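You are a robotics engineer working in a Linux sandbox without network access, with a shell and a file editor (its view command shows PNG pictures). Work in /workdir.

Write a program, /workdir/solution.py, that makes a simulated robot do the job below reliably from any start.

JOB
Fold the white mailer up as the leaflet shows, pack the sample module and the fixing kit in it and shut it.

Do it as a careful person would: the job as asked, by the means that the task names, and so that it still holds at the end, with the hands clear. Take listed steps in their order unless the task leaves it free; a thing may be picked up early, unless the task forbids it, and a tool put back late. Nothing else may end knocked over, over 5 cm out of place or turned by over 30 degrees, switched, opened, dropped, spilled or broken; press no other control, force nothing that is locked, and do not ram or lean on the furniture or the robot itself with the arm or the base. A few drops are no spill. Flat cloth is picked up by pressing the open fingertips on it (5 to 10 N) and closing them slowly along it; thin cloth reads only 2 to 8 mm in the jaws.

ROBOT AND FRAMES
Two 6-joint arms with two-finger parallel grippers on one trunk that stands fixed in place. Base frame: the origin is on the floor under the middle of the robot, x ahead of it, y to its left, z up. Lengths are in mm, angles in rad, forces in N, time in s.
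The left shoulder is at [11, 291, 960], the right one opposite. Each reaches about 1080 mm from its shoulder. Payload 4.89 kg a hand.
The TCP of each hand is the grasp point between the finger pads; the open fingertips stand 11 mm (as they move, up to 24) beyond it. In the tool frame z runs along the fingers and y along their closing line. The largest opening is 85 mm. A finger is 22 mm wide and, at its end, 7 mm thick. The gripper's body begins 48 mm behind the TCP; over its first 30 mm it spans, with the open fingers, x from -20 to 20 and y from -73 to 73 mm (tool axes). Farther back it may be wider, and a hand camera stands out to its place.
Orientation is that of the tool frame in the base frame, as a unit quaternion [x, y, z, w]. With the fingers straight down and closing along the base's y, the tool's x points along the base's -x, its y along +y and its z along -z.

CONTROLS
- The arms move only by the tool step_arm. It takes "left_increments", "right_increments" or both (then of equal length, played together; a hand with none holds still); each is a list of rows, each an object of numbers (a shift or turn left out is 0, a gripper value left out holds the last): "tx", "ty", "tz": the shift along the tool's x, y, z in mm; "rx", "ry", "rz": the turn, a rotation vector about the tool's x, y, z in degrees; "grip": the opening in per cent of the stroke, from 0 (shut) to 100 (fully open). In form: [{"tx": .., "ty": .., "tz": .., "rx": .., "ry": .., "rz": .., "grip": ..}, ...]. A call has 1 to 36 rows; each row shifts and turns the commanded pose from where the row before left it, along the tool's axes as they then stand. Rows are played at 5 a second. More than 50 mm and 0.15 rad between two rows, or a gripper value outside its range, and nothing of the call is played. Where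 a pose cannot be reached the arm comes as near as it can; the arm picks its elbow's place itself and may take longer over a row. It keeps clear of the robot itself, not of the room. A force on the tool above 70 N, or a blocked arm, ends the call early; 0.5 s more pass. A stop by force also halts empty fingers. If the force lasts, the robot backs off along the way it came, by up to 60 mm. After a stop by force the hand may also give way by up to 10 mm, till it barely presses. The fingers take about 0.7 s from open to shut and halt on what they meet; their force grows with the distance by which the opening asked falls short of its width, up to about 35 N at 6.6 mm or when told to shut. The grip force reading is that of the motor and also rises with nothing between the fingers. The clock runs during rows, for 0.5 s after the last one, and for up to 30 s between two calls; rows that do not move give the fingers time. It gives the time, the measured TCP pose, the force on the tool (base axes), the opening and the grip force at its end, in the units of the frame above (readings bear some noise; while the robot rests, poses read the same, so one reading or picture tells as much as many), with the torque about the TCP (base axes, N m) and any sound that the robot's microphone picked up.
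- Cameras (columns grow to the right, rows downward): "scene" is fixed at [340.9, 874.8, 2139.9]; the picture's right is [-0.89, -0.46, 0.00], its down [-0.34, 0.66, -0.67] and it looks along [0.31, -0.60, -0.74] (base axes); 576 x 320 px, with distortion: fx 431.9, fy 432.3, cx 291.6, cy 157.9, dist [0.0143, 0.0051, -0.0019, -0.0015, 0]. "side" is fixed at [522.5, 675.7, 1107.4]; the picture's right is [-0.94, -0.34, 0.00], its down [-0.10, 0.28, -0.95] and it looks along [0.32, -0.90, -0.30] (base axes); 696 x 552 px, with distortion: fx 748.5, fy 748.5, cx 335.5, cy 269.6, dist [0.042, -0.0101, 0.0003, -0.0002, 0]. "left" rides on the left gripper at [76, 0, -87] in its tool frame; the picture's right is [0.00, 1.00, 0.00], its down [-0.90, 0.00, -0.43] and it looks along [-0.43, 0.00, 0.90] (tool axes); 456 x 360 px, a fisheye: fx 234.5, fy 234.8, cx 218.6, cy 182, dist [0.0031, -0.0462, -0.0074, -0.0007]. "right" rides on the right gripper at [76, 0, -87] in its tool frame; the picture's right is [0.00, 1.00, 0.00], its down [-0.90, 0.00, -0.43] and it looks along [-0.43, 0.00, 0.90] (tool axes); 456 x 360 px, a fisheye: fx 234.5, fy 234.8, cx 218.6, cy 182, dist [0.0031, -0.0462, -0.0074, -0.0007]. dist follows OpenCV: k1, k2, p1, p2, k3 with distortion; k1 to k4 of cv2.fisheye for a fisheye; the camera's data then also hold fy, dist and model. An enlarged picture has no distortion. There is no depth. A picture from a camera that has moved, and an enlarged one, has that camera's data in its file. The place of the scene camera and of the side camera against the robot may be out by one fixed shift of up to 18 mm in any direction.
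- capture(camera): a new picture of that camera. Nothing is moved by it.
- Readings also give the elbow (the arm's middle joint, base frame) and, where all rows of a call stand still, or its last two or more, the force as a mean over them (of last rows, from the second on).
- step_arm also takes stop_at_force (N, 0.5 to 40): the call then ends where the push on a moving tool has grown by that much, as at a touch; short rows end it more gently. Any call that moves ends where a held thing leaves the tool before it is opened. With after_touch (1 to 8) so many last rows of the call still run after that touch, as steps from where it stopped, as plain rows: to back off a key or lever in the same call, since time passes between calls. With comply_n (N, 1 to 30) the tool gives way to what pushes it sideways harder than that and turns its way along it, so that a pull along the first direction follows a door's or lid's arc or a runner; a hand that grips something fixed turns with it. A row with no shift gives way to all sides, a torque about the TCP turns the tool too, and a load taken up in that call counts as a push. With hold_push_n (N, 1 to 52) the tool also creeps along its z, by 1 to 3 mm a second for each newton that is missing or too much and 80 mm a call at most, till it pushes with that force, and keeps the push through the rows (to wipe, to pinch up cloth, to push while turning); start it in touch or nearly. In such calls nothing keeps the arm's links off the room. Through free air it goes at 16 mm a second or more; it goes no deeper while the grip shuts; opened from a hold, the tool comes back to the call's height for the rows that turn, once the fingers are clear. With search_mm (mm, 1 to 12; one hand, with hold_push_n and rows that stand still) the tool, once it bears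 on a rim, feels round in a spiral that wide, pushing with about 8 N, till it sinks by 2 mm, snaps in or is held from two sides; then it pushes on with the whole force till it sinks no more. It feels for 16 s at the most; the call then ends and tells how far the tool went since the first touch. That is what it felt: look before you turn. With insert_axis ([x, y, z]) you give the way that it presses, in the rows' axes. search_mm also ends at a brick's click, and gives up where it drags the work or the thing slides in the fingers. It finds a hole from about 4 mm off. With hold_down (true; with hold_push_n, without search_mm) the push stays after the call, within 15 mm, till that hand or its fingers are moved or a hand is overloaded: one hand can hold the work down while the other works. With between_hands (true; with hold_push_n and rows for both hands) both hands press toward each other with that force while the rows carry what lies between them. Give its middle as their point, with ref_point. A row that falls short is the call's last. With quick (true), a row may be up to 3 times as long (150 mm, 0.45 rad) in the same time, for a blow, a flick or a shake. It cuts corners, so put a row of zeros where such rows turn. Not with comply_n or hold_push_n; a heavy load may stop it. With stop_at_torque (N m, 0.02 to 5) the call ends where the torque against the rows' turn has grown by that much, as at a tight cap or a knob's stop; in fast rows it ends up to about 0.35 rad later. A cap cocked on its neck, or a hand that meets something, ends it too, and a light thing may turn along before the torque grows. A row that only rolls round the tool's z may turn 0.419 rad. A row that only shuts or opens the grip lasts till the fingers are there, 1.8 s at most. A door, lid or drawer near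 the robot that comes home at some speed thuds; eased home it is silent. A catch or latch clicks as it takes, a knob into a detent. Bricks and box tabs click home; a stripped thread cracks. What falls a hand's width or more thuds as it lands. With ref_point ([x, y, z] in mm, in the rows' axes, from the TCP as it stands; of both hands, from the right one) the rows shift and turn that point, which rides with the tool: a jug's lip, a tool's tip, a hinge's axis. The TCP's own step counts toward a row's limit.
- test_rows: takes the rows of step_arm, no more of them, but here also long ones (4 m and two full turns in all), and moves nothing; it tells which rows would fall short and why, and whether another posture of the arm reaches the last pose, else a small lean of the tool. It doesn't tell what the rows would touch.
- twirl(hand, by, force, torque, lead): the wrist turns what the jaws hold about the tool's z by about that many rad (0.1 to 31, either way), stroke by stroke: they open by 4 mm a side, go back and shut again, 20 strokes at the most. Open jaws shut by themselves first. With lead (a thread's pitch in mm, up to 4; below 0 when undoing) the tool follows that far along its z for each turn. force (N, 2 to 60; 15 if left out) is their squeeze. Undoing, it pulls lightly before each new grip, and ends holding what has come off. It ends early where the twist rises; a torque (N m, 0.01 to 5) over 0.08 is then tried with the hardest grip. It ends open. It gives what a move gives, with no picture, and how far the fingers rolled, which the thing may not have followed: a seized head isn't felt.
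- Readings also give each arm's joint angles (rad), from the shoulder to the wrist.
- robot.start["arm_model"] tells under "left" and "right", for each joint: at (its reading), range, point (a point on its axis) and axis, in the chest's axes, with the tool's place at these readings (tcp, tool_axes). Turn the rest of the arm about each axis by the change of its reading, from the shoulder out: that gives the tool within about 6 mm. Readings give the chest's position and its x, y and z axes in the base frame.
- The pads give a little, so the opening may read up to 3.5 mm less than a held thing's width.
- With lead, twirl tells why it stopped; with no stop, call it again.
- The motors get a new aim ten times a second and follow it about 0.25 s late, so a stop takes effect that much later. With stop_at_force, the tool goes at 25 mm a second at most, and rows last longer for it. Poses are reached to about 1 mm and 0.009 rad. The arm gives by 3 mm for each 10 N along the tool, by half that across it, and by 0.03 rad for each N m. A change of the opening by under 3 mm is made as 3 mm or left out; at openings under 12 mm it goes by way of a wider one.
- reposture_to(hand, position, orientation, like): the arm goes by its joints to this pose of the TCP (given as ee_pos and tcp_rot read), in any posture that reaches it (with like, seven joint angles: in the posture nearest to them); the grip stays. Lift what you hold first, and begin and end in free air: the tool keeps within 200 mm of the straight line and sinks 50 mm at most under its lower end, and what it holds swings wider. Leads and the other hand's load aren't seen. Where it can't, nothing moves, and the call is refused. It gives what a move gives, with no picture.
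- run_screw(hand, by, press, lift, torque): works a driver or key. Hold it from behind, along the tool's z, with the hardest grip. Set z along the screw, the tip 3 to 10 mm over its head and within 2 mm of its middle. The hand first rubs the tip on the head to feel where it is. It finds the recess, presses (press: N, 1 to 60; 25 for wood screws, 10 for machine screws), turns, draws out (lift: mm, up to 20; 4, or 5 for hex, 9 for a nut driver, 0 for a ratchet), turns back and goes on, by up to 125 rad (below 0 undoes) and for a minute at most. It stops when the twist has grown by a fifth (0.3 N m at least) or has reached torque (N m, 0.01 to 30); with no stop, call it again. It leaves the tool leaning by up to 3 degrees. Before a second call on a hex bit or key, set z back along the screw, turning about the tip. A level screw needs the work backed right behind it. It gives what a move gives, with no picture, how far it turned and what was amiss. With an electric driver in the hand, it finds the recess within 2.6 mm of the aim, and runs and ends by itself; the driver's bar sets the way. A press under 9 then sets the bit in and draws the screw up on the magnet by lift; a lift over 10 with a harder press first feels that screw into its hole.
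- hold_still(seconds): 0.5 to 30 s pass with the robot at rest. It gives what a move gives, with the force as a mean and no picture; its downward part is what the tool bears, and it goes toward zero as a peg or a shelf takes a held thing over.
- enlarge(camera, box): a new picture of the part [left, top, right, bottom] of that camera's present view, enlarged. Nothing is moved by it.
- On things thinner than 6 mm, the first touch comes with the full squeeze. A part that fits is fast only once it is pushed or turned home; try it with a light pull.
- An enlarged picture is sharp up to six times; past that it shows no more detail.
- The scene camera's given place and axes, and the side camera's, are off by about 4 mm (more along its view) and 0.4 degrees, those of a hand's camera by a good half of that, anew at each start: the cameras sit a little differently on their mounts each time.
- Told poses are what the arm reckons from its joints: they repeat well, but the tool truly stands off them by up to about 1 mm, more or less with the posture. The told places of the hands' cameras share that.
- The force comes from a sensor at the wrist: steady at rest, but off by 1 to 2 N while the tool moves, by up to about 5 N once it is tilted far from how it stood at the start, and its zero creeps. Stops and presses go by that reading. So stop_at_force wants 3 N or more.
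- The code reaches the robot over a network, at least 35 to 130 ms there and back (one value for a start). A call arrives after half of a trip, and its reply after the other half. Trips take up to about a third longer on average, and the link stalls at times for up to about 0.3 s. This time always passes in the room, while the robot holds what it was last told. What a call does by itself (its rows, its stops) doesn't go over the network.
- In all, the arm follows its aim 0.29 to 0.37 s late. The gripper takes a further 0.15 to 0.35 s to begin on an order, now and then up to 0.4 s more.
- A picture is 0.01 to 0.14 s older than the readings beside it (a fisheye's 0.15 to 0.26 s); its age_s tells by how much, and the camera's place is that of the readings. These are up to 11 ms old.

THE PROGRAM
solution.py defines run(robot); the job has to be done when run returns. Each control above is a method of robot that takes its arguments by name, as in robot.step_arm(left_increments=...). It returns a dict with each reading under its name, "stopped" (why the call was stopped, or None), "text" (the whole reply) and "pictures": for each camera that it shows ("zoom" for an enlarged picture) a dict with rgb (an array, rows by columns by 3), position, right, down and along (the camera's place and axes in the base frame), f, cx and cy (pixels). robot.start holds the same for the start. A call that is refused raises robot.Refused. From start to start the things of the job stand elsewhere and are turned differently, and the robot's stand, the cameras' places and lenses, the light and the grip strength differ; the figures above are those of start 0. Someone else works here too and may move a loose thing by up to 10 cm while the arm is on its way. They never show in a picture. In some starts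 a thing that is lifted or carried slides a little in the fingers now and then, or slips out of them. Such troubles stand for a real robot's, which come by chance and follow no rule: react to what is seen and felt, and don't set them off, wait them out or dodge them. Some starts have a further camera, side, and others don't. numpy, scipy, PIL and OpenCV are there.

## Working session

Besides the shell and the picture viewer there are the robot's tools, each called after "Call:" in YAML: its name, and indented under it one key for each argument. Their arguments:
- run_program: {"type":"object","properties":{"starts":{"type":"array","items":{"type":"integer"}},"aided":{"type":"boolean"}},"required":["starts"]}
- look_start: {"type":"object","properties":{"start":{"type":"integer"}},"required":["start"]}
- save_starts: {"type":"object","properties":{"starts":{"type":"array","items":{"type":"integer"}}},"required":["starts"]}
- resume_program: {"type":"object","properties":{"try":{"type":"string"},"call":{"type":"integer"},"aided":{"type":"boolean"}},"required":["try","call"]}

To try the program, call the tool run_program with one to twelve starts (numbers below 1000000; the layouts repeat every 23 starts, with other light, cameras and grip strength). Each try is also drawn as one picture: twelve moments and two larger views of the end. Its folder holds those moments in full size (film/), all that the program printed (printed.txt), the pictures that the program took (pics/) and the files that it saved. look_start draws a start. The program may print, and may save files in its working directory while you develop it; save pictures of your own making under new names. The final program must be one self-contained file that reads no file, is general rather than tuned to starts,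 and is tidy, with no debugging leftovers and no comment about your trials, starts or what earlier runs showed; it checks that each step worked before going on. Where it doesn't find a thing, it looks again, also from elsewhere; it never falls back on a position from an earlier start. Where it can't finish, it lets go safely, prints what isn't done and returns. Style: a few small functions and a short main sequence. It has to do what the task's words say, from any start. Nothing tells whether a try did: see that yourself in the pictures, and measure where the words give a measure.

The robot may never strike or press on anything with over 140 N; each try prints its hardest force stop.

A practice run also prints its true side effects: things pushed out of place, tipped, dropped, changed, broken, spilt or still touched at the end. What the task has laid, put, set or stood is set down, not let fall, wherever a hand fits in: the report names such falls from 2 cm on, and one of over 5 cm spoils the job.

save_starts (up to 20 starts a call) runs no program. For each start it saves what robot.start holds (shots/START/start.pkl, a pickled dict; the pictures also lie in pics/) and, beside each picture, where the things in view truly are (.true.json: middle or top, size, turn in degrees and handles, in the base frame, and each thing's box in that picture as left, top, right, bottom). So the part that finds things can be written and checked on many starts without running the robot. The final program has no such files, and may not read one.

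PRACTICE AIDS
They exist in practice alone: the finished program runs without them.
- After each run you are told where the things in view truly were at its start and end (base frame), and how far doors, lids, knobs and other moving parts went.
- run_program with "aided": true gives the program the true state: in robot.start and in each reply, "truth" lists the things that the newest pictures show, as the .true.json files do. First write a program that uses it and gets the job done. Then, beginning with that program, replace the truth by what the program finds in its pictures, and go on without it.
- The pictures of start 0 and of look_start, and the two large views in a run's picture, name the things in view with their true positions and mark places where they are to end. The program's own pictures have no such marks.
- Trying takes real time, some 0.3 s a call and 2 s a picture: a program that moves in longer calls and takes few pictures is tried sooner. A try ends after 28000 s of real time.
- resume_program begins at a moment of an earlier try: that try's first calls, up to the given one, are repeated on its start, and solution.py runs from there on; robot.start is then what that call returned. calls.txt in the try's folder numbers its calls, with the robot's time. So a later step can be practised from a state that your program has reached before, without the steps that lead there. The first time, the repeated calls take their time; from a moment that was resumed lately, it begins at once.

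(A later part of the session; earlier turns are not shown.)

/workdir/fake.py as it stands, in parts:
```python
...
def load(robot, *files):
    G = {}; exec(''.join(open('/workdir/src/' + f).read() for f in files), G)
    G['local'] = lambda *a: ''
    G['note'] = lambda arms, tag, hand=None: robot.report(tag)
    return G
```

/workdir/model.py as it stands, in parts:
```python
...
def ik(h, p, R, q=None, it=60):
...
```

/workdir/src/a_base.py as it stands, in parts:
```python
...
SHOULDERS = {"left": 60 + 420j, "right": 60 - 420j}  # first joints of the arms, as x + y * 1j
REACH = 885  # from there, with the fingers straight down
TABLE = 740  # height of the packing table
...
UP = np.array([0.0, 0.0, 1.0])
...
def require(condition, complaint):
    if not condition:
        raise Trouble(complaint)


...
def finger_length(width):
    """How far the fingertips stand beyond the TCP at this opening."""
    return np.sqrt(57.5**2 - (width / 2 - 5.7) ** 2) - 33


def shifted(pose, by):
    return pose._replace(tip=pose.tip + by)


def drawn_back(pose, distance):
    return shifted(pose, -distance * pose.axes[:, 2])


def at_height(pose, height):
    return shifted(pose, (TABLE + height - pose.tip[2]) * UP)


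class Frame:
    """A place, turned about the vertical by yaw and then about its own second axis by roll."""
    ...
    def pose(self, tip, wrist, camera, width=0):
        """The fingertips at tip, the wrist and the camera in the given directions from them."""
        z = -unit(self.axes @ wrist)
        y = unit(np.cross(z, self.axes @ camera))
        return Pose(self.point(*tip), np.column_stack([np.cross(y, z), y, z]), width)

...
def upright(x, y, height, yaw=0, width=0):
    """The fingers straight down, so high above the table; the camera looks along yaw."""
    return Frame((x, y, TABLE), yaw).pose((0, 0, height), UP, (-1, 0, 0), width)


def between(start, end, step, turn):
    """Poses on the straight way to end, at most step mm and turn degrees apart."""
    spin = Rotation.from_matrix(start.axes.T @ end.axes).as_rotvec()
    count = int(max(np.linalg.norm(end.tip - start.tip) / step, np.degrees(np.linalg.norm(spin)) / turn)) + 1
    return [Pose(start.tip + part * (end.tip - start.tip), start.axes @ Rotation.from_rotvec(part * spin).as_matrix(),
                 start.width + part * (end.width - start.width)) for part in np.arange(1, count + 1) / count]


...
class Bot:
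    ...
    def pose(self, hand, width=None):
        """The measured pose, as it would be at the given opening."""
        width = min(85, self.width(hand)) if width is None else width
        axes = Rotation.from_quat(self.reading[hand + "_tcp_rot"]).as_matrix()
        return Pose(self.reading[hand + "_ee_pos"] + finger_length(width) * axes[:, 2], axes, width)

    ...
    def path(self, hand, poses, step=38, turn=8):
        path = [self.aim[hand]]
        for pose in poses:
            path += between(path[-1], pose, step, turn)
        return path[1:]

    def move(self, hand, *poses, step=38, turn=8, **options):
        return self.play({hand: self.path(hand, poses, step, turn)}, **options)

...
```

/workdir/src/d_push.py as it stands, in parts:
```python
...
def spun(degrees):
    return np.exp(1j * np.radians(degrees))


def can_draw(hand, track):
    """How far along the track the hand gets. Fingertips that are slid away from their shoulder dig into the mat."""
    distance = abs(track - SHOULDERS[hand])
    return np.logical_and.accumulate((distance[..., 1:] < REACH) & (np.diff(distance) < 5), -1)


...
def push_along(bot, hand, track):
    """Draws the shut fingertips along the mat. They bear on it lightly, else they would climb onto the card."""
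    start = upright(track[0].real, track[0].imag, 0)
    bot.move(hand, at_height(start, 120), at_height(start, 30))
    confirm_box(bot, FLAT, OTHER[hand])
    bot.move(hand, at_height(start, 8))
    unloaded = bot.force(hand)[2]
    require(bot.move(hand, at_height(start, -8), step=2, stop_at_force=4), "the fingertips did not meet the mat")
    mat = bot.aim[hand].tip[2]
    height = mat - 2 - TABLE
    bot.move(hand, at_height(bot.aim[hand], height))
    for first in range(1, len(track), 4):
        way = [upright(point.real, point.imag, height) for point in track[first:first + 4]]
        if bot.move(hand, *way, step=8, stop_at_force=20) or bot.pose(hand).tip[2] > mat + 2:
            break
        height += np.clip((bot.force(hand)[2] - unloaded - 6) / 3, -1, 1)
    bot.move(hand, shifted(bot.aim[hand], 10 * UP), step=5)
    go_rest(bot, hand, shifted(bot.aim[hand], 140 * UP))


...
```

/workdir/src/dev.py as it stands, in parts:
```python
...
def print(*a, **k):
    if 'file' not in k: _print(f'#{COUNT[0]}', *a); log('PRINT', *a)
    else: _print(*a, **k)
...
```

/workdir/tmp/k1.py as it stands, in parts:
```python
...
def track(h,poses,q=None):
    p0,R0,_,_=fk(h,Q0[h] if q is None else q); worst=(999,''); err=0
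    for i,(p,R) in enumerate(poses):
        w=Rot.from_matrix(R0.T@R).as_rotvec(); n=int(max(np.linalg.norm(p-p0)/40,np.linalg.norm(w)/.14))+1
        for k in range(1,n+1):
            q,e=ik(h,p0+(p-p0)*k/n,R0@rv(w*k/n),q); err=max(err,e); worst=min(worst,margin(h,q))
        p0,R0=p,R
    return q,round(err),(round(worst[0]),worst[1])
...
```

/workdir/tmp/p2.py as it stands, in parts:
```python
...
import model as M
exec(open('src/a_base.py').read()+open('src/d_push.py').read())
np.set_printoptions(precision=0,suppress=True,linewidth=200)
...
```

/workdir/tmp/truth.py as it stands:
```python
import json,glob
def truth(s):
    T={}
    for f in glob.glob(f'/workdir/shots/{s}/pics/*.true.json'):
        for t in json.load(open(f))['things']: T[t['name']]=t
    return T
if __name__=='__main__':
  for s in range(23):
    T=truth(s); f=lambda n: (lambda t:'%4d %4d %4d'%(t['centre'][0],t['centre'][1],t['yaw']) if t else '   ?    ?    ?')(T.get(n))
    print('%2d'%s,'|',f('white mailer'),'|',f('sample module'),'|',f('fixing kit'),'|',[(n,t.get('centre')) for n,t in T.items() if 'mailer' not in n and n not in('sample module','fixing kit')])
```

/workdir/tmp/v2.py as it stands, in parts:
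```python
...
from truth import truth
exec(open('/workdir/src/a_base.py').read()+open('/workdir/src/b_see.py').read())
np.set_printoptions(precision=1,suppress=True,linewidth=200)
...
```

```bash
cd /workdir && cat src/f_pack.py src/g_lid.py src/h_main.py src/dev.py
```

```text
# ---------------------------------------------------------------- moving the contents

# level: the height at which it lies in the box; aside: where it waits, from the table's edge and from the work
Item = namedtuple("Item", "name hand colour size level aside")
MODULE = Item("sample module", "left", "orange", (142, 54, 24), 2.8, (220, 330))
KIT = Item("fixing kit", "right", "blue", (80, 38, 18), 26.8, (190, -540))


def spot_item(bot, item):
    """Roughly where the item's colour shows on the table, from one lookout after the other."""
    xs, ys = np.arange(bot.edge, bot.edge + 600, 4), np.arange(*bot.ends, 4)
    for number in range(len(LOOKOUTS)):
        bot.move_both([lookout(bot, hand, number, 85 * (hand == item.hand)) for hand in HANDS])
        seen = table_map(look(bot, HANDS, item.colour), xs, ys, item.size[2] / 2)
        if number:
            bot.move_both([lookout(bot, hand) for hand in HANDS])
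        count, _, sizes, middles = cv2.connectedComponentsWithStats(seen)
        if count > 1 and sizes[1:, 4].max() > 40:
            column, row = middles[1 + sizes[1:, 4].argmax()]
            return Frame((xs[0] + 4 * row, ys[0] + 4 * column, TABLE), 180)
    raise Trouble(f"the {item.name} was not found")


def see_item(bot, item, guess, reach, turn):
    """The item's place near the guess, as the camera of its hand sees it."""
    views, shape = look(bot, [item.hand], item.colour), block_shape(*item.size)
    place = search(views, shape, search(views, shape, guess, reach, turn), 12, 8)
    place, share = refine(views, shape, place)
    require(share > 0.45, f"the {item.name} is not where it was looked for")
    return place


def grasp(item, place):
    """The item's place, counted toward the camera's side, and the wrist's direction in it, which leans to reach far."""
    inward = SHOULDERS[item.hand] - complex(*place.origin[:2])
    if cos(place.yaw - np.angle(inward, deg=True) + 20 * SIDE[item.hand]) < 0:
        place = Frame(place.origin, place.yaw + 180)
    lean = max(abs(inward) - REACH + 15, 0) / 150 * inward / abs(inward) / spun(place.yaw)
    return place, (np.clip(lean.real, 0, 0.6), np.clip(lean.imag, -0.2, 0.2), 1)


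def item_hold(item, place, wrist, spare):
    """The hand across the item near its top, opened by spare more than the item is wide."""
    return place.pose((0, 0, item.size[2] - 10), wrist, (1, 0, 0), item.size[1] + spare)


def has_item(bot, item):
    return bot.aim[item.hand].width < item.size[1] - 3 and abs(bot.width(item.hand) - item.size[1]) < 4.5


def pick(bot, item, place):
    """Looks at the item from above till the hand is over it, and grips it. Gives its place and the wrist's direction."""
    hand = item.hand
    for _ in range(4):
        above, wrist = grasp(item, place)
        bot.move(hand, at_height(item_hold(item, above, wrist, 28), 110))
        place, wrist = grasp(item, see_item(bot, item, above, 135, 88))
        if place.near(above, 15, 12):
            break
    opened = item_hold(item, place, wrist, 28)
    bot.move(hand, shifted(opened, 25 * UP))
    require(not bot.move(hand, opened, stop_at_force=6), f"the fingers came down on the {item.name}")
    bot.move(hand, item_hold(item, place, wrist, -6))
    require(has_item(bot, item), f"the {item.name} is not between the fingers")
    return place, wrist


def set_down(bot, item, there):
    """Lowers the item till it touches, about at there, and lets go of it."""
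    hand = item.hand
    require(has_item(bot, item), f"the {item.name} has slipped from the fingers")
    bot.move(hand, shifted(there, -5 * UP), stop_at_force=4)
    require(bot.aim[hand].tip[2] < there.tip[2] + 15, f"the {item.name} met something on its way down")
    bot.move(hand, bot.aim[hand]._replace(width=item.size[1] + 8))
    bot.move(hand, shifted(bot.aim[hand], 60 * UP), step=20)
    go_rest(bot, hand, at_height(bot.aim[hand], 200))


def put_aside(bot, item):
    """Sets the item down beside the stretch of the table that the blank needs, unless it lies there."""
    aside = Frame((bot.edge + item.aside[0], WORK_Y + item.aside[1], TABLE), 180)
    place = spot_item(bot, item)
    if SIDE[item.hand] * (place.origin[1] - aside.origin[1]) < -35:
        place, wrist = pick(bot, item, place)
        there = item_hold(item, aside, wrist, -6)
        bot.move(item.hand, shifted(bot.aim[item.hand], 15 * UP), shifted(there, 15 * UP), step=25)
        set_down(bot, item, there)
        require(spot_item(bot, item).near(aside, 50, 360), f"the {item.name} does not lie where it was put")


def lean_lid_back(bot):
    """Bends the lid backward, out of the way of the hands that pack."""
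    hold_for(bot, "left", lean=0)
    track = [(110, -10, 220), (50, 20, 150), (50, 70, 148), (50, 120, 120)]
    poses = [from_side(bot.box, "left", tip, 40, swing=-45) for tip in track]
    bot.move("left", *poses[:2])
    bot.move("left", *poses[2:], *poses[-1:] * 10, step=15)
    go_rest(bot, "left", *poses[1::-1])
    let_go(bot, lookout(bot, "right"))


def pack(bot, item):
    hand = item.hand
    find_box(bot, tray_shape)
    place, wrist = pick(bot, item, spot_item(bot, item))
    goal = Frame(bot.box.point(0, 0, item.level), bot.box.yaw + 90 + 90 * SIDE[hand])
    there = item_hold(item, goal, UP, -6)
    bot.move(hand, at_height(bot.aim[hand], 105), at_height(there, 105))
    confirm_box(bot, tray_shape, OTHER[hand])
    bot.move(hand, at_height(there, 90))
    set_down(bot, item, there)
    require(spot_item(bot, item).near(goal, 90, 360), f"the {item.name} is not in the box")


# ---------------------------------------------------------------- shutting the lid

def along_lid(angle):
    return np.array((0, -sin(angle), cos(angle)))


def lid_edge(lid):
    """The crease between the lid and the tuck flap, with the lid so many degrees forward of upright."""
    return np.array((0, 56, 66.5)) + 104.6 * along_lid(lid)


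def flap_hold(box, hand, lid=0, flap=0, width=0, press=4):
    """Where a hand takes the tuck flap by its faces, pressing the box down through the lid."""
    along, aside = along_lid(lid + flap), np.array((-SIDE[hand], 0, 0))
    tip = lid_edge(lid) - press * along_lid(lid) + 18 * along
    return box.pose(tip, along + {"left": 0.6, "right": 0.3}[hand] * aside, aside, width)


def hold_flap(bot, hand):
    """Has this hand hold the lid upright by its tuck flap."""
    if bot.holder == hand:
        return
    if bot.holder:
        let_go(bot, lookout(bot, bot.holder))
    find_box(bot, tray_shape)
    opened = shifted(flap_hold(bot.box, hand, width=85), bot.box.axes @ (0, 30, -4))
    bot.move(hand, shifted(opened, 110 * UP), shifted(opened, 65 * UP))
    confirm_box(bot, tray_shape, OTHER[hand])
    require(not bot.move(hand, opened, stop_at_force=6), "the fingers came down on the tuck flap")
    bot.move(hand, flap_hold(bot.box, hand, press=0), step=6)
    require(bot.has_card(hand), "the tuck flap is not between the fingers")
    bot.move(hand, flap_hold(bot.box, hand))
    bot.holder = hand


def fold_wing(bot, hand):
    hold_flap(bot, OTHER[hand])
    bot.move(hand, from_side(bot.box, hand, (215, 0, 200), 32))
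    fold_round(bot, hand, (87, 56, 125), 1, 25, seconds=1)
    go_rest(bot, hand)
    require(is_clear(look(bot, [hand]), bot.box, on_side(hand, [(u, 56, 125) for u in (120, 127, 134)])), "the wing still sticks out")


def fold_flap(bot, hand):
    """Rolls the tuck flap over, but not for good: its spring is what keeps the lid shut."""
    hold_flap(bot, hand)
    for start, end in (((0, 0), (-10, 95)), ((-10, 95), (33, 52))):
        bot.move(hand, *[flap_hold(bot.box, hand, *angles) for angles in np.linspace(start, end, 16)])
        bot.wait(2)
        require(bot.has_card(hand), "the tuck flap has slipped from the fingers")
    bot.holder = None
    bot.move(hand, flap_hold(bot.box, hand, 20, 52, 40, press=0))
    go_rest(bot, hand, drawn_back(bot.aim[hand], 90))


def astride(box, hand, back, front):
    """The hand with the inner edges of its two fingertips at these points."""
    return box.pose((back + front) / 2, np.cross((1, 0, 0), back - front), (-SIDE[hand], 0, 0), np.linalg.norm(back - front))


def on_lid(lid):
    """The point of the lid's outer face on which a fingertip presses."""
    return lid_edge(lid) - (0, 2, 0) - min(8 + lid / 2, 30) * along_lid(lid) + 1.4 * along_lid(lid - 90)


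def on_flap(lid, flap):
    return lid_edge(lid) - (0, 2, 0) + 30 * along_lid(lid + flap) + 1.4 * along_lid(lid + flap - 90)


def shut_lid(bot, hand):
    """One fingertip on the lid and one on the tuck flap bring the flap in; then the first presses the lid home."""
    find_box(bot, tray_shape)
    box = bot.box
    over = astride(box, hand, np.array((0, 58, 195)), np.array((0, 0, 195)))
    tuck = [astride(box, hand, on_lid(lid), on_flap(lid, flap))
            for lid, flap in ((28, 102), (38, 109), (47, 113), (55, 114), (62, 112), (69, 108))]
    press = [astride(box, hand, on_lid(lid), on_lid(lid) - 60 * along_lid(-75)) for lid in (76, 84, 93)]
    bot.move(hand, shifted(over, 70 * UP), shifted(over, 30 * UP))
    confirm_box(bot, tray_shape, OTHER[hand])
    bot.move(hand, over)
    bot.move(hand, astride(box, hand, np.array((0, 44, 158)), on_flap(20, 92)), *tuck[:2], step=10, turn=6)
    bot.move(hand, *tuck[2:4], step=8, turn=6)
    require(not bot.move(hand, *tuck[4:], *press, step=6, turn=4, stop_at_force=30), "the lid is blocked")
    bot.wait(6)
    bot.move(hand, shifted(bot.aim[hand], 15 * UP), step=4)
    go_rest(bot, hand, shifted(bot.aim[hand], 130 * UP))
    bot.wait(3)
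    views = find_box(bot, tray_shape)
    require(is_clear(views, bot.box, [(u, v, 78) for u in (-92, 92) for v in (-45, -35, -25)]), "the lid has not stayed shut")


# ---------------------------------------------------------------- the job

STEPS = [
    ("finding the table and the blank", survey),
    ("putting the sample module aside", put_aside, MODULE),
    ("putting the fixing kit aside", put_aside, KIT),
    ("raising the back wall", raise_back_wall),
    ("raising the front wall", raise_front_wall),
    ("setting the box square", bring_to_workplace),
    ("folding the right ears in", fold_ears, "right"),
    ("folding the left ears in", fold_ears, "left"),
    ("raising the left wall", raise_side_wall, "left"),
    ("raising the right wall", raise_side_wall, "right"),
    ("locking the right wall", roll_side_wall, "right"),
    ("locking the left wall", roll_side_wall, "left"),
    ("leaning the lid back", lean_lid_back),
    ("packing the sample module", pack, MODULE),
    ("packing the fixing kit", pack, KIT),
    ("folding the right wing", fold_wing, "right"),
    ("folding the left wing", fold_wing, "left"),
    ("folding the tuck flap", fold_flap, "right"),
    ("shutting the lid", shut_lid, "right"),
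]


def stand_back(bot):
    """Takes the hands out of the work, all but one that still has hold of the box."""
    if bot.holder and not bot.has_card(bot.holder):
        bot.holder = None
    for hand in HANDS:
        if hand != bot.holder:
            try:
                withdraw(bot, hand)
            except Trouble as trouble:
                print(f"Drawing the {hand} hand back: {trouble}")


def attempt(bot, name, step, *arguments):
    """Tries a step up to three times and tells whether it worked."""
    for _ in range(3):
        try:
            step(bot, *arguments)
            return True
        except Trouble as trouble:
            print(f"Trouble with {name}: {trouble}")
            stand_back(bot)
    return False


def run(robot):
    bot = Bot(robot)
    for number, step in enumerate(STEPS):
        if not attempt(bot, *step):
            bot.holder = None
            stand_back(bot)
            print("Not done:", ", ".join(name for name, *_ in STEPS[number:]))
            return
    print("The mailer is folded, packed and shut.")


# ---- development only
import sys, json
np.set_printoptions(precision=1, suppress=True, linewidth=160)
PARTS = dict(F='front wall', B='back wall', L='lid', T='tuck flap', lo='left outer wall', lt='left wall top', li='left inner wall', ro='right outer wall', rt='right wall top', ri='right inner wall', lfe='left front ear', rfe='right front ear', lbe='left back ear', rbe='right back ear', lw='left lid wing', rw='right lid wing')
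THINGS = dict(box='white mailer', mod='sample module', kit='fixing kit')
TRUTH = {}; COUNT = [0]; SHOWN = {}; LOG = open('log.txt', 'w'); PICS = [0]; BOT = [None]; INFRA = {'call', 'play', 'move', 'move_both', 'wait', '_logged', '<listcomp>', 'go_rest', 'look'}
def log(*a): print(*a, file=LOG, flush=True)
def _keep(bot, reply):
    for t in reply.get('truth') or []: TRUTH[t['name'].replace('white mailer ', '')] = dict(t, clock=bot.reading['clock'])
def changes():
    out = []
    for k, n in PARTS.items():
        t = TRUTH.get(n)
        if t and abs(t['now'] - SHOWN.get(k, 0)) >= 1.5: SHOWN[k] = t['now']; out.append(f"{k}={t['now']:.0f}")
    for k, n in THINGS.items():
        m = TRUTH.get(n)
        if m:
            s = np.array([*m['centre'], m['yaw'], m['tilt']])
            if abs(s - SHOWN.get(k, 0)).max() > 1.5: SHOWN[k] = s; out.append(k + '(%d,%d,%d;%d,%d)' % tuple(s))
    return ' '.join(out)
_call = Bot.call
def _logged(self, control, **kw):
    COUNT[0] += 1; BOT[0] = self
    f = sys._getframe(1)
    while f.f_code.co_name in INFRA: f = f.f_back
    try: reply = _call(self, control, **kw)
    except Trouble as e: log(f'#{COUNT[0]} REFUSED {e}'); raise
    _keep(self, reply)
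    extra = [e for e in reply['text'].split('chest axes')[-1].split('\n')[1:] if e and not e.startswith('stops so far') and 'as was asked' not in e] if 'chest axes' in reply['text'] else []
    hands = [h for h in HANDS if h + '_increments' in kw]; ch = changes()
    state = ' '.join('%s F=%d,%d,%d w=%.1f z=%.0f' % (h[0], *np.round(self.force(h)), self.width(h), self.pose(h).tip[2] - TABLE) for h in hands)
    if control == 'capture':
        PICS[0] += 1; state = 'pic ' + kw['camera']
        with open('truth.jsonl', 'a') as o: print(json.dumps(dict(call=COUNT[0], cam=kw['camera'], by=f.f_code.co_name, truth={k: {a: v[a] for a in ('centre', 'yaw', 'tilt', 'now') if a in v} for k, v in TRUTH.items()}), default=lambda a: np.asarray(a).tolist()), file=o)
    if hands or ch or extra or control == 'capture': log(f"#{COUNT[0]} {self.reading['clock']:.0f}s {f.f_code.co_name}:{f.f_lineno} {state} {ch}", ('STOP ' + reply['stopped'][:60]) if reply.get('stopped') else '', ' | '.join(extra)[:160])
    return reply
Bot.call = _logged
_refine = refine
def refine(views, shape, place, *a):
    out, share = _refine(views, shape, place, *a)
    name = {FLAT: 'FLAT', BACK_UP: 'BACK_UP', ENDS_UP: 'ENDS_UP', tray_shape: 'TRAY'}.get(shape, 'item'); err = ''
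    ts = [TRUTH.get(n) for n in (('sample module', 'fixing kit') if name == 'item' else ('white mailer',))]; ts = [t for t in ts if t]
    if ts:
        t = min(ts, key=lambda t: np.linalg.norm(out.origin[:2] - t['centre'][:2])); d = wrap(out.yaw - t['yaw'])
        err = 'err %.1f,%.1f,%.1f' % (*(out.origin[:2] - t['centre'][:2]), (d + 90) % 180 - 90 if name == 'item' else d)
    log(f'   FIT {name} n={len(views)} ({out.origin[0]:.0f},{out.origin[1]:.0f};{out.yaw:.0f}) share={share:.2f} {err}')
    return out, share
_is_clear = is_clear
def is_clear(views, box, points):
    log('   CLEAR', np.max([v.depth(box.points(points)) for v in views], 0))
    return _is_clear(views, box, points)
_attempt = attempt
def attempt(bot, name, *a):
    log('STEP', name, json.dumps(dict(call=COUNT[0], edge=float(bot.edge), ends=None if bot.ends is None else list(map(float, bot.ends)), errors=bot.camera_errors.round(2).tolist(), holder=bot.holder, box=bot.box and [*bot.box.origin.round(1), round(bot.box.yaw, 2)], aim={h: [p.tip.round(2).tolist(), p.axes.round(5).tolist(), float(p.width)] for h, p in bot.aim.items()})))
    return _attempt(bot, name, *a)
_print = print
def print(*a, **k):
    if 'file' not in k: _print(f'#{COUNT[0]}', *a); log('PRINT', *a)
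    else: _print(*a, **k)
def run_steps(robot, first=0, last=99, state=None):
    bot = Bot(robot); _keep(bot, robot.start)
    if state:
        COUNT[0] = state['call']; bot.edge = state['edge']; bot.ends = np.array(state['ends']); bot.camera_errors[:] = state['errors']; bot.holder = state['holder']
        bot.box = Frame(state['box'][:3], state['box'][3])
        bot.aim = {h: Pose(np.array(t), Rotation.from_matrix(a).as_matrix(), w) for h, (t, a, w) in state['aim'].items()}
    for step in STEPS[first:last]:
        if not attempt(bot, *step):
            print('GAVE UP at', step[0]); return
    SHOWN.clear(); print('END', changes())
```

```bash
cd /workdir; cat tmp/p1.py; cat tmp/f4.py; cat fake.py | head -120
```

```text
import sys,types,glob,time; sys.path[:0]=['.','tmp']
import numpy as np
from truth import truth
G={}; exec(''.join(open(f).read() for f in sorted(glob.glob('src/[a-z]_*.py'))),G); g=types.SimpleNamespace(**G)
rng=np.random.default_rng(int(sys.argv[1])); N=[]; L=[]; t0=time.time(); fin=[]; CB=0
for s in list(range(23))*int(sys.argv[2]):
    T=truth(s)['white mailer']; edge=642 if s in (3,6,19) else 593
    p=complex(*T['centre'][:2]); yaw=T['yaw']
    if rng.random()<float(sys.argv[3]): p+=rng.uniform(0,100)*np.exp(2j*np.pi*rng.random()); yaw+=rng.normal()*10; p=complex(max(p.real,edge+80),p.imag)
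    p0=(round(p.real-edge),round(p.imag),round(yaw)); hist=[]; l=0
    for n in range(9):
        if g.lid_misfit(p,g.spun(yaw),edge,0)==0: break
        try: nook,track=g.plan_push(g.Frame((p.real,p.imag,740),yaw),edge)
        except g.Trouble: n=9; break
        P,h,fi,c=g.pushes(p,g.spun(yaw),edge); fi=fi[...,1:]; k=np.unravel_index(np.argmin(abs(fi-track[-1])+abs(fi[...,:1]-track[1])),fi.shape); nook=k[1]
        cb=c[k]>2; CB+=cb
        d=g.wrap(np.angle(h[k],deg=True)-yaw)*(1+.1*rng.normal())+np.sign(g.wrap(np.angle(h[k],deg=True)-yaw))*rng.normal()*len(track)/8; yaw=g.wrap(yaw+d); p=track[-1]-g.spun(yaw)*g.NOOKS[nook][0]+3*complex(*rng.normal(size=2))
        hist.append((round(p.real-edge),round(p.imag),round(yaw))+(('cb',) if cb else ())); l+=len(track)
    N.append(n); L.append(l); fin.append((p.real-edge,p.imag,abs(g.wrap(yaw-90))))
    if n>4: print(s,p0,hist)
print(np.bincount(N),np.mean(L),(time.time()-t0)/sum(N),'comebacks',CB); print(np.percentile(fin,[0,5,50,95,100],axis=0).round())
import sys,types,glob; sys.path[:0]=['.','tmp']
from fake import *
from truth import truth
Fake.hold_still=lambda s,seconds: s.reply()
def dry(s, first, last, edge=None, collide=True):
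    T=truth(s); G={}; exec(''.join(open(f).read() for f in sorted(glob.glob('src/[a-z]_*.py'))),G); g=types.SimpleNamespace(**G)
    st=pickle.load(open(f'shots/{s}/start.pkl','rb'))
    if edge is None:
        V=[g.View(st['pictures'][h],'green',np.zeros(6)) for h in g.HANDS]; xs,ys=np.arange(400,1100,2),np.arange(-1000,700,10)
        mat=g.table_map(V,xs,ys); col=mat.sum(0)>60; edge=np.median(xs[mat[:,col].argmax(0)]); ends=ys[col][[0,-1]]
    else: ends=None
    rb=Fake(s,edge); bot=g.Bot(rb); bot.edge=edge
    if not collide:
        rb.shapes=lambda h: []
    fr=lambda n: g.Frame((*T[n]['centre'][:2],740),T[n]['yaw'])
    bot.box=fr('white mailer'); items={g.MODULE:fr('sample module'),g.KIT:fr('fixing kit')}; out=[]
    G['find_box']=G['confirm_box']=G['look']=lambda *a:None; G['is_clear']=lambda *a:True; G['has_item']=lambda *a:True
    G['spot_item']=lambda bot,item: items[item]; G['see_item']=lambda bot,item,*a: items[item]
    def survey(bot):
        for n in range(len(g.LOOKOUTS))[::-1]: bot.move_both([g.lookout(bot,h,n) for h in g.HANDS])
    def require(c,t):
        if not c and not any(k in t for k in ('meet the mat','click','not in the box')): raise g.Trouble(t)
    G['require']=require
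    def set_down(bot,item,there,f=g.set_down): f(bot,item,there); items[item]=g.Frame((*there.tip[:2],740),0)
    G['set_down']=set_down
    def push_along(bot,hand,track,f=g.push_along):
        p,h,fi,al=g.pushes(complex(*bot.box.origin[:2]),g.spun(bot.box.yaw),edge); k=np.unravel_index(np.argmin(abs(fi-track[-1])+abs(fi[...,:1]-track[1])),fi.shape)
        f(bot,hand,track); bot.box=g.Frame((p[k].real,p[k].imag,740),np.angle(h[k],deg=True)); out.append(f'{hand[0]}{len(track)}>({bot.box.origin[0]-edge:.0f},{bot.box.origin[1]:.0f};{bot.box.yaw:.0f})')
    G['push_along']=push_along
    print(f'== {s} edge {edge:.0f} ends {ends}')
    if first>3: bot.box=g.Frame((edge+70,-100,740),-115 if s%2 else -65)
    for i,(name,step,*a) in enumerate(g.STEPS):
        if i==0: survey(bot); rb.report(name); continue
        if not first<=i<last: continue
        try: step(bot,*a)
        except g.Trouble as e: print('  TROUBLE',name,e); rb.report(name); break
        rb.report('  '+name)
    print('  ',*out,f'{rb.clock:.0f}s')
if __name__=='__main__':
    for s in map(int,sys.argv[3:]): dry(s,int(sys.argv[1]),int(sys.argv[2]),collide=False)
"""Runs solution.py on kinematics alone: reach, joint margins, hand-hand and hand-table distances."""
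import sys, pickle, numpy as np
import model as M
from scipy.spatial.transform import Rotation as Rot
class Fake:
    class Refused(Exception): pass
    def __init__(s, start=24, edge=605):
        d = pickle.load(open(f'/workdir/shots/{start}/start.pkl', 'rb')); s.edge = edge; s.clock = 0; s.n = 0
        s.q = {h: np.array(d[h + '_joint angles'])[M.J] for h in ('left', 'right')}; s.w = {h: 85. for h in s.q}
        s.pose = {h: M.fk(h, s.q[h])[:2] for h in s.q}; s.start = s.reply(); s.log = []; s.reset()
    def reset(s): s.worst = dict(err=(0,), joint=(999,), hands=(99,), table=(99,), dq=(0,))
    def reply(s, **kw):
        r = dict(stopped=None, text='', clock=s.clock, pictures={}, **kw)
        for h, (p, R) in s.pose.items():
            r[h + '_ee_pos'] = p.copy(); r[h + '_tcp_rot'] = Rot.from_matrix(R).as_quat(); r[h + '_ft_force'] = [0, 0, 20]
            r[h + '_grip_width'] = max(s.w[h], 2.8)
        return r
    def shapes(s, h): return M.hand(h, *s.pose[h], s.w[h], s.q[h])
    def step_arm(s, left_increments=None, right_increments=None, **kw):
        rows = {h: r for h, r in (('left', left_increments), ('right', right_increments)) if r}; s.n += 1
        W = s.worst
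        for i in range(len(next(iter(rows.values())))):
            for h, rs in rows.items():
                r = rs[i]; p, R = s.pose[h]; t = np.array([r[k] for k in ('tx', 'ty', 'tz')]); w = np.radians([r[k] for k in ('rx', 'ry', 'rz')])
                assert np.linalg.norm(t) <= 50 and np.linalg.norm(w) <= .15, (t, w)
                s.pose[h] = (p + R @ t, R @ M.rv(w)); s.w[h] = r.get('grip', s.w[h] / .85) * .85
                q, e = M.ik(h, *s.pose[h], s.q[h]); W['dq'] = max(W['dq'], (round(np.degrees(abs(q - s.q[h]).max())), h[0])); s.q[h] = q
                m = M.margin(h, q); W['err'] = max(W['err'], (round(e), h[0])); W['joint'] = min(W['joint'], (round(m[0]), m[1], h[0]))
                W['table'] = min(W['table'], M.floor(s.shapes(h), ('pad', 'finger'), s.edge) + (h[0],))
            W['hands'] = min(W['hands'], M.dist(s.shapes('left'), s.shapes('right'), cap=60))
            s.clock += .2; s.log.append({h: (*s.pose[h], s.w[h], s.q[h]) for h in s.q})
        s.clock += .6
        return s.reply()
    def report(s, tag):
        W = s.worst; flags = []
        if W['err'][0] > 1: flags.append(f"ERR{W['err']}")
        if W['joint'][0] < 20: flags.append(f"joint{W['joint']}")
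        if W['dq'][0] > 18: flags.append(f"dq{W['dq']}")
        if W['hands'][0] < 40: flags.append(f"hands{W['hands']}")
        if W['table'][0] < 15: flags.append(f"table{W['table']}")
        if flags: print(f'{s.clock:.0f}s row{len(s.log)} {tag}', *flags)
        s.reset()
def load(robot, *files):
    G = {}; exec(''.join(open('/workdir/src/' + f).read() for f in files), G)
    G['local'] = lambda *a: ''
    G['note'] = lambda arms, tag, hand=None: robot.report(tag)
    return G
```

View /workdir/start0/pics/000_scene.png

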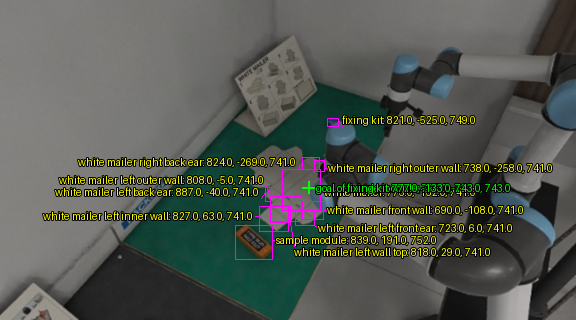

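```bash
cd /workdir && python3 - <<'P'
import sys; sys.path[:0]=['.','tmp']
from truth import truth
import numpy as np
for s in range(23):
    T=truth(s); edge=642 if s in (3,6,19) else 593
    f=lambda n:'(%4d,%4d;%4d)'%(T[n]['centre'][0]-edge,T[n]['centre'][1],T[n]['yaw']) if n in T else None
    print(s,edge,f('white mailer'),f('sample module'),f('fixing kit'),[ (k,np.round(v.get('centre',v.get('top',[0,0,0]))).tolist()) for k,v in T.items() if not k.startswith('white mailer') and k not in('sample module','fixing kit') and 'goal' not in k])
P
python3 tmp/p1.py 1 2 0
```

```text
0 593 ( 180,-132;-105) ( 246, 191; 164) ( 228,-525; -15) []
1 593 ( 171,-138; -90) ( 110, 187;  27) ( 108,-578;  -1) []
2 593 ( 163,-184;-145) ( 204, 119;   9) ( 127,-522;-136) []
3 642 ( 169,-299; -44) ( 249,  26; -71) ( 167,-572;  79) []
4 593 ( 158,-179;-104) ( 350,  43; 130) ( 273,-547;-166) []
5 593 ( 155,-117;-119) ( 143, 232;  58) ( 187,-526;  64) []
6 642 ( 163,-339; 144) ( 124,  71;  78) ( 202,-679;-167) []
7 593 ( 189,-325; -90) ( 141,  75; -88) ( 182,-654; -19) []
8 593 ( 141,-214;-124) ( 299, 115; 141) ( 191,-622; 123) []
9 593 ( 141,-257;-104) ( 170, 150; -73) ( 287,-574;-149) []
10 593 ( 196,-267;-159) ( 117,  47; -87) ( 140,-574;-141) []
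11 593 ( 170,-333; -98) ( 160, 108; 148) ( 159,-655; 143) []
12 593 ( 164,-203;-129) ( 177,  97; 112) ( 218,-511;  19) []
13 593 ( 186,-307;  -9) ( 123, 166;  96) ( 124,-532;  -8) []
14 593 ( 110,-163; -90) ( 281, 105; 149) ( 286,-492; 165) []
15 593 ( 101,-191; -94) ( 274,  90;-136) ( 194,-461;  34) []
16 593 ( 193,-188;-141) ( 148, 179;   2) ( 141,-501; 134) []
17 593 ( 176,-137;-152) ( 119, 162; 145) ( 146,-482; -42) []
18 593 ( 168,-199; -79) ( 247,  96;-158) (  77,-591; -16) []
19 642 ( 153,-124;-105) ( 262, 220;-173) ( 143,-642;  28) []
20 593 ( 167,-234;-111) ( 209, 128;-179) ( 267,-541;   0) []
21 593 ( 193,-284;-101) ( 277,  48;-154) ( 170,-605; 122) []
22 593 ( 259,-341;  39) ( 296, 206;-161) ( 112,-621;  -3) []
3 (169, -299, -44) [(176, -367, -16), (174, -390, -13)]
10 (196, -267, -159) []
17 (176, -137, -152) []
10 (196, -267, -159) []
17 (176, -137, -152) []
[ 0  4 16 16  5  0  0  0  0  5] 33.67391304347826 0.046979641754355206 comebacks 0
[[  51. -390.   51.]
 [  54. -249.   56.]
 [  86. -138.   71.]
 [ 176.   -1.  111.]
 [ 196.   15.  118.]]
```

```bash
cd /workdir && sed -n 1,80p model.py && cat > tmp/r1.py <<'P'
import sys,types,glob,pickle; sys.path[:0]=['.','tmp']
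import numpy as np, model as M
G={}; exec(''.join(open(f).read() for f in sorted(glob.glob('src/[a-z]_*.py'))),G); g=types.SimpleNamespace(**G)
d=pickle.load(open('shots/0/start.pkl','rb'))
for hand in g.HANDS:
  for ang in (-35,-10,15,40):
    out=[]
    for lean in (0,.15,.3,.4):
      row=[]
      for z in (0,120):
        q=np.array(d[hand+'_joint angles'])[M.J]; best=0
        for r in range(600,1100,4):
            p=g.SHOULDERS[hand]+r*g.spun(ang); inw=-g.spun(ang)*lean
            P=g.Frame((p.real,p.imag,740),0).pose((0,0,z),(inw.real,inw.imag,1),(-1,0,0))
            t=g.drawn_back(P,g.finger_length(0)).tip
            for _ in range(3): q,e=M.ik(hand,t,P.axes,q)
            if e<1: best=r
            elif best: break
        row.append(best)
      out.append(row)
    print(hand,ang,out)
P
python3 tmp/r1.py
```

```text
"""Offline geometry: arm kinematics, gripper shapes, blank panels, distances and drawings."""
import numpy as np, pickle, cv2
from scipy.spatial.transform import Rotation as Rot
AM = pickle.load(open('/workdir/shots/0/start.pkl', 'rb'))['arm_model']
CH = np.array([0, 0, 960.]); J = [0, 1, 3, 4, 5, 6]
def rv(w):
    t = np.linalg.norm(w)
    if t < 1e-12: return np.eye(3)
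    k = w / t; K = np.array([[0, -k[2], k[1]], [k[2], 0, -k[0]], [-k[1], k[0], 0]])
    return np.eye(3) + np.sin(t) * K + (1 - np.cos(t)) * K @ K
def fk(h, q):
    m = AM[h]; R = np.eye(3); t = np.zeros(3); pts = []; axs = []
    for j, a in zip(J, q):
        p = np.array(m['point'][j]); ax = np.array(m['axis'][j])
        pts.append(R @ p + t + CH); axs.append(R @ ax)
        Q = rv(ax * (a - m['at'][j])); t = t + R @ (p - Q @ p); R = R @ Q
    return R @ np.array(m['tcp']) + t + CH, R @ np.array(m['tool_axes']).T, np.array(pts), np.array(axs)
Q0 = {h: np.array(AM[h]['at'])[J] for h in AM}
LIM = {h: np.array(AM[h]['range'])[J] for h in AM}
def ik(h, p, R, q=None, it=60):
    q = (Q0[h] if q is None else q).copy()
    for _ in range(it):
        p1, R1, P, A = fk(h, q)
        e = np.r_[(p - p1) / 300, Rot.from_matrix(R @ R1.T).as_rotvec()]
        if np.linalg.norm(e) < 2e-4: break
        Jm = np.vstack([np.cross(A, p1 - P).T / 300, A.T])
        d = Jm.T @ np.linalg.solve(Jm @ Jm.T + 1e-4 * np.eye(6), e)
        q = np.clip(q + d * min(1, .3 / np.abs(d).max()), LIM[h][:, 0], LIM[h][:, 1])
    return q, np.linalg.norm(e) * 300
def margin(h, q):
    """smallest distance (deg) to a joint limit or a singular posture, and its name"""
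    m = {f'j{i+1}': min(q[i] - LIM[h][i, 0], LIM[h][i, 1] - q[i]) for i in range(6)}
    m['wrist'] = min(abs(q[4]), np.pi - abs(q[4]))
    k = min(m, key=m.get); return np.degrees(m[k]), k
def tipz(w): return -77.5 + np.sqrt(57.5**2 - (w / 2 - 5.7)**2) + 44.5
def bar(a, b, hx, r):
    a = np.array([0, *a]); b = np.array([0, *b]); L = np.linalg.norm(b - a); z = (b - a) / L
    return (a + b) / 2, np.column_stack([[1, 0, 0], np.cross(z, [1, 0, 0]), z]), np.array([hx, r, L / 2 + r * .7])
def aab(x, y, z):
    lo = np.array([x[0], y[0], z[0]], float); hi = np.array([x[1], y[1], z[1]], float)
    return (lo + hi) / 2, np.eye(3), abs(hi - lo) / 2
def gripper(w):
    T = tipz(w); S = {}
    ang = .8 * (1 - w / 85)
    drv = (30.6 + 31.5 * np.cos(ang) + 4.1 * np.sin(ang), -83.5 + 31.5 * np.sin(ang) - 4.1 * np.cos(ang))
    for s, n in ((1, '+'), (-1, '-')):
        S['pad' + n] = aab((-11, 11), (s * w / 2, s * (w / 2 + 7)), (T - 37.5, T))
        S['finger' + n] = aab((-7.5, 7.5), (s * (w / 2 + 7), s * (w / 2 + 13.5)), (T - 44, T - 6))
        fo = (s * (w / 2 + 25.5), T - 51); sp = (s * (w / 2 + 7.5), T - 44.5)
        S['heel' + n] = bar(sp, fo, 13.5, 6)
        S['coupler' + n] = bar(fo, (s * drv[0], drv[1]), 13.5, 6)
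        S['link' + n] = bar(sp, (s * 13.2, -77.5), 19.5, 6)
        S['driver' + n] = bar((s * 30.6, -83.5), (s * drv[0], drv[1]), 8, 7)
    S['palm'] = aab((-15, 15), (-22, 22), (-70, -50)); S['palm2'] = aab((-18, 18), (-42, 42), (-100, -70))
    S['camera'] = aab((62, 106), (-14, 14), (-125, -82)); S['bracket'] = aab((35, 70), (-6, 6), (-128, -108))
    S['block'] = aab((-55, -32), (-15, 15), (-127, -84))
    return S
def _boxpts(hs, step=6):
    g = [np.linspace(-h, h, max(2, int(2 * h / step) + 1)) for h in hs]
    P = np.stack(np.meshgrid(*g, indexing='ij'), -1).reshape(-1, 3)
    return P[(np.abs(np.abs(P) - hs) < 1e-6).any(1)]
class Box:
    def __init__(s, n, c, R, h): s.n, s.c, s.R, s.h = n, c, R, h; s.rad = np.linalg.norm(h)
    def pts(s): return s.c + _boxpts(s.h) @ s.R.T
    def sdf(s, P):
        d = np.abs((P - s.c) @ s.R) - s.h
        return np.linalg.norm(np.maximum(d, 0), axis=1) + np.minimum(d.max(1), 0)
    def faces(s):
        F = []
        for i in range(3):
            j, k = (i + 1) % 3, (i + 2) % 3
            for sg in (1, -1):
                F.append(np.array([s.c + s.R[:, i] * sg * s.h[i] + s.R[:, j] * a * s.h[j] + s.R[:, k] * b * s.h[k] for a, b in ((1, 1), (1, -1), (-1, -1), (-1, 1))]))
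        return F
class Cyl:
    def __init__(s, n, a, b, r):
        s.n, s.r = n, r; s.c = (a + b) / 2; s.L = np.linalg.norm(b - a) / 2; z = (b - a) / (2 * s.L); s.rad = np.hypot(s.L, r)
        x = np.cross(z, [.3, .5, .81]); x /= np.linalg.norm(x); s.R = np.column_stack([x, np.cross(z, x), z])
    def pts(s):
        t = np.linspace(0, 2 * np.pi, 20, endpoint=False); z = np.linspace(-s.L, s.L, int(s.L / 7) + 2)
left -35 [[924, 908], [964, 948], [996, 988], [1016, 1008]]
left -10 [[924, 908], [964, 948], [996, 988], [1016, 1008]]
left 15 [[924, 908], [964, 948], [996, 988], [1016, 1008]]
left 40 [[924, 908], [964, 948], [996, 988], [1016, 1008]]
right -35 [[924, 908], [964, 948], [996, 988], [1016, 1008]]
right -10 [[924, 908], [964, 948], [996, 988], [1016, 1008]]
right 15 [[924, 908], [964, 948], [996, 988], [1016, 1008]]
right 40 [[924, 908], [964, 948], [996, 988], [1016, 1008]]
```

```bash
cd /workdir && python3 - <<'P'
import re
p='src/d_push.py'; s=open(p).read()
s=s.replace("(distance[..., 1:] < REACH) & (np.diff(distance) < 5)","(distance[..., 1:] < REACH + 70) & (np.diff(distance) < 5)")
s=s.replace('''    start = upright(track[0].real, track[0].imag, 0)
    bot.move(hand, at_height(start, 120), at_height(start, 30))''','''    lean = lean_for(hand, track[abs(track - SHOULDERS[hand]).argmax()])
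    start, *poses = (Frame((point.real, point.imag, TABLE), 0).pose((0, 0, 11 * abs(lean)), (lean.real, lean.imag, 1), (-1, 0, 0))
                     for point in track)
    bot.move(hand, shifted(start, 120 * UP), shifted(start, 30 * UP))''')
s=s.replace('''    bot.move(hand, at_height(start, 8))
    unloaded''','''    bot.move(hand, shifted(start, 8 * UP))
    unloaded''')
s=s.replace("require(bot.move(hand, at_height(start, -8), step=2","require(bot.move(hand, shifted(start, -8 * UP), step=2")
s=s.replace('''    for first in range(1, len(track), 4):
        way = [upright(point.real, point.imag, height) for point in track[first:first + 4]]
''','''    for first in range(0, len(poses), 4):
        way = [at_height(pose, height) for pose in poses[first:first + 4]]
''')
open(p,'w').write(s)
p='src/a_base.py'; s=open(p).read()
s=s.replace('''def between(start, end, step, turn):''','''def lean_for(hand, point):
    """By what slope (x + y * 1j) a hand that points down has to lean toward its shoulder to reach the point."""
    inward = SHOULDERS[hand] - point
    return max(abs(inward) - REACH, 0) / 220 * inward / abs(inward)


def between(start, end, step, turn):''')
open(p,'w').write(s)
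P
python3 tmp/p1.py 1 4 0;  python3 tmp/p1.py 2 4 1
```

```text
20 (167, -234, -111) [(103, -23, -134), (26, -186, -176), (41, -229, 171), (42, -242, 166), (35, -224, 173), (7, -171, -164), (39, -230, 162)]
[ 0 16 63  9  3  0  0  0  0  1] 34.79347826086956 0.05573410862370541 comebacks 0
[[  26. -230.   52.]
 [  41. -171.   61.]
 [  70. -126.   72.]
 [  99.   11.   80.]
 [ 118.   25.   83.]]
15 (122, -165, -86) [(17, -95, -36), (11, -116, -39), (50, -95, -14), (74, -56, 2), (65, -64, 11)]
[ 0 14 61 14  2  1] 33.77173913043478 0.06390108612819492 comebacks 0
[[  34. -209.   51.]
 [  44. -172.   56.]
 [  79. -119.   72.]
 [ 127.    1.   83.]
 [ 147.   15.   84.]]
```

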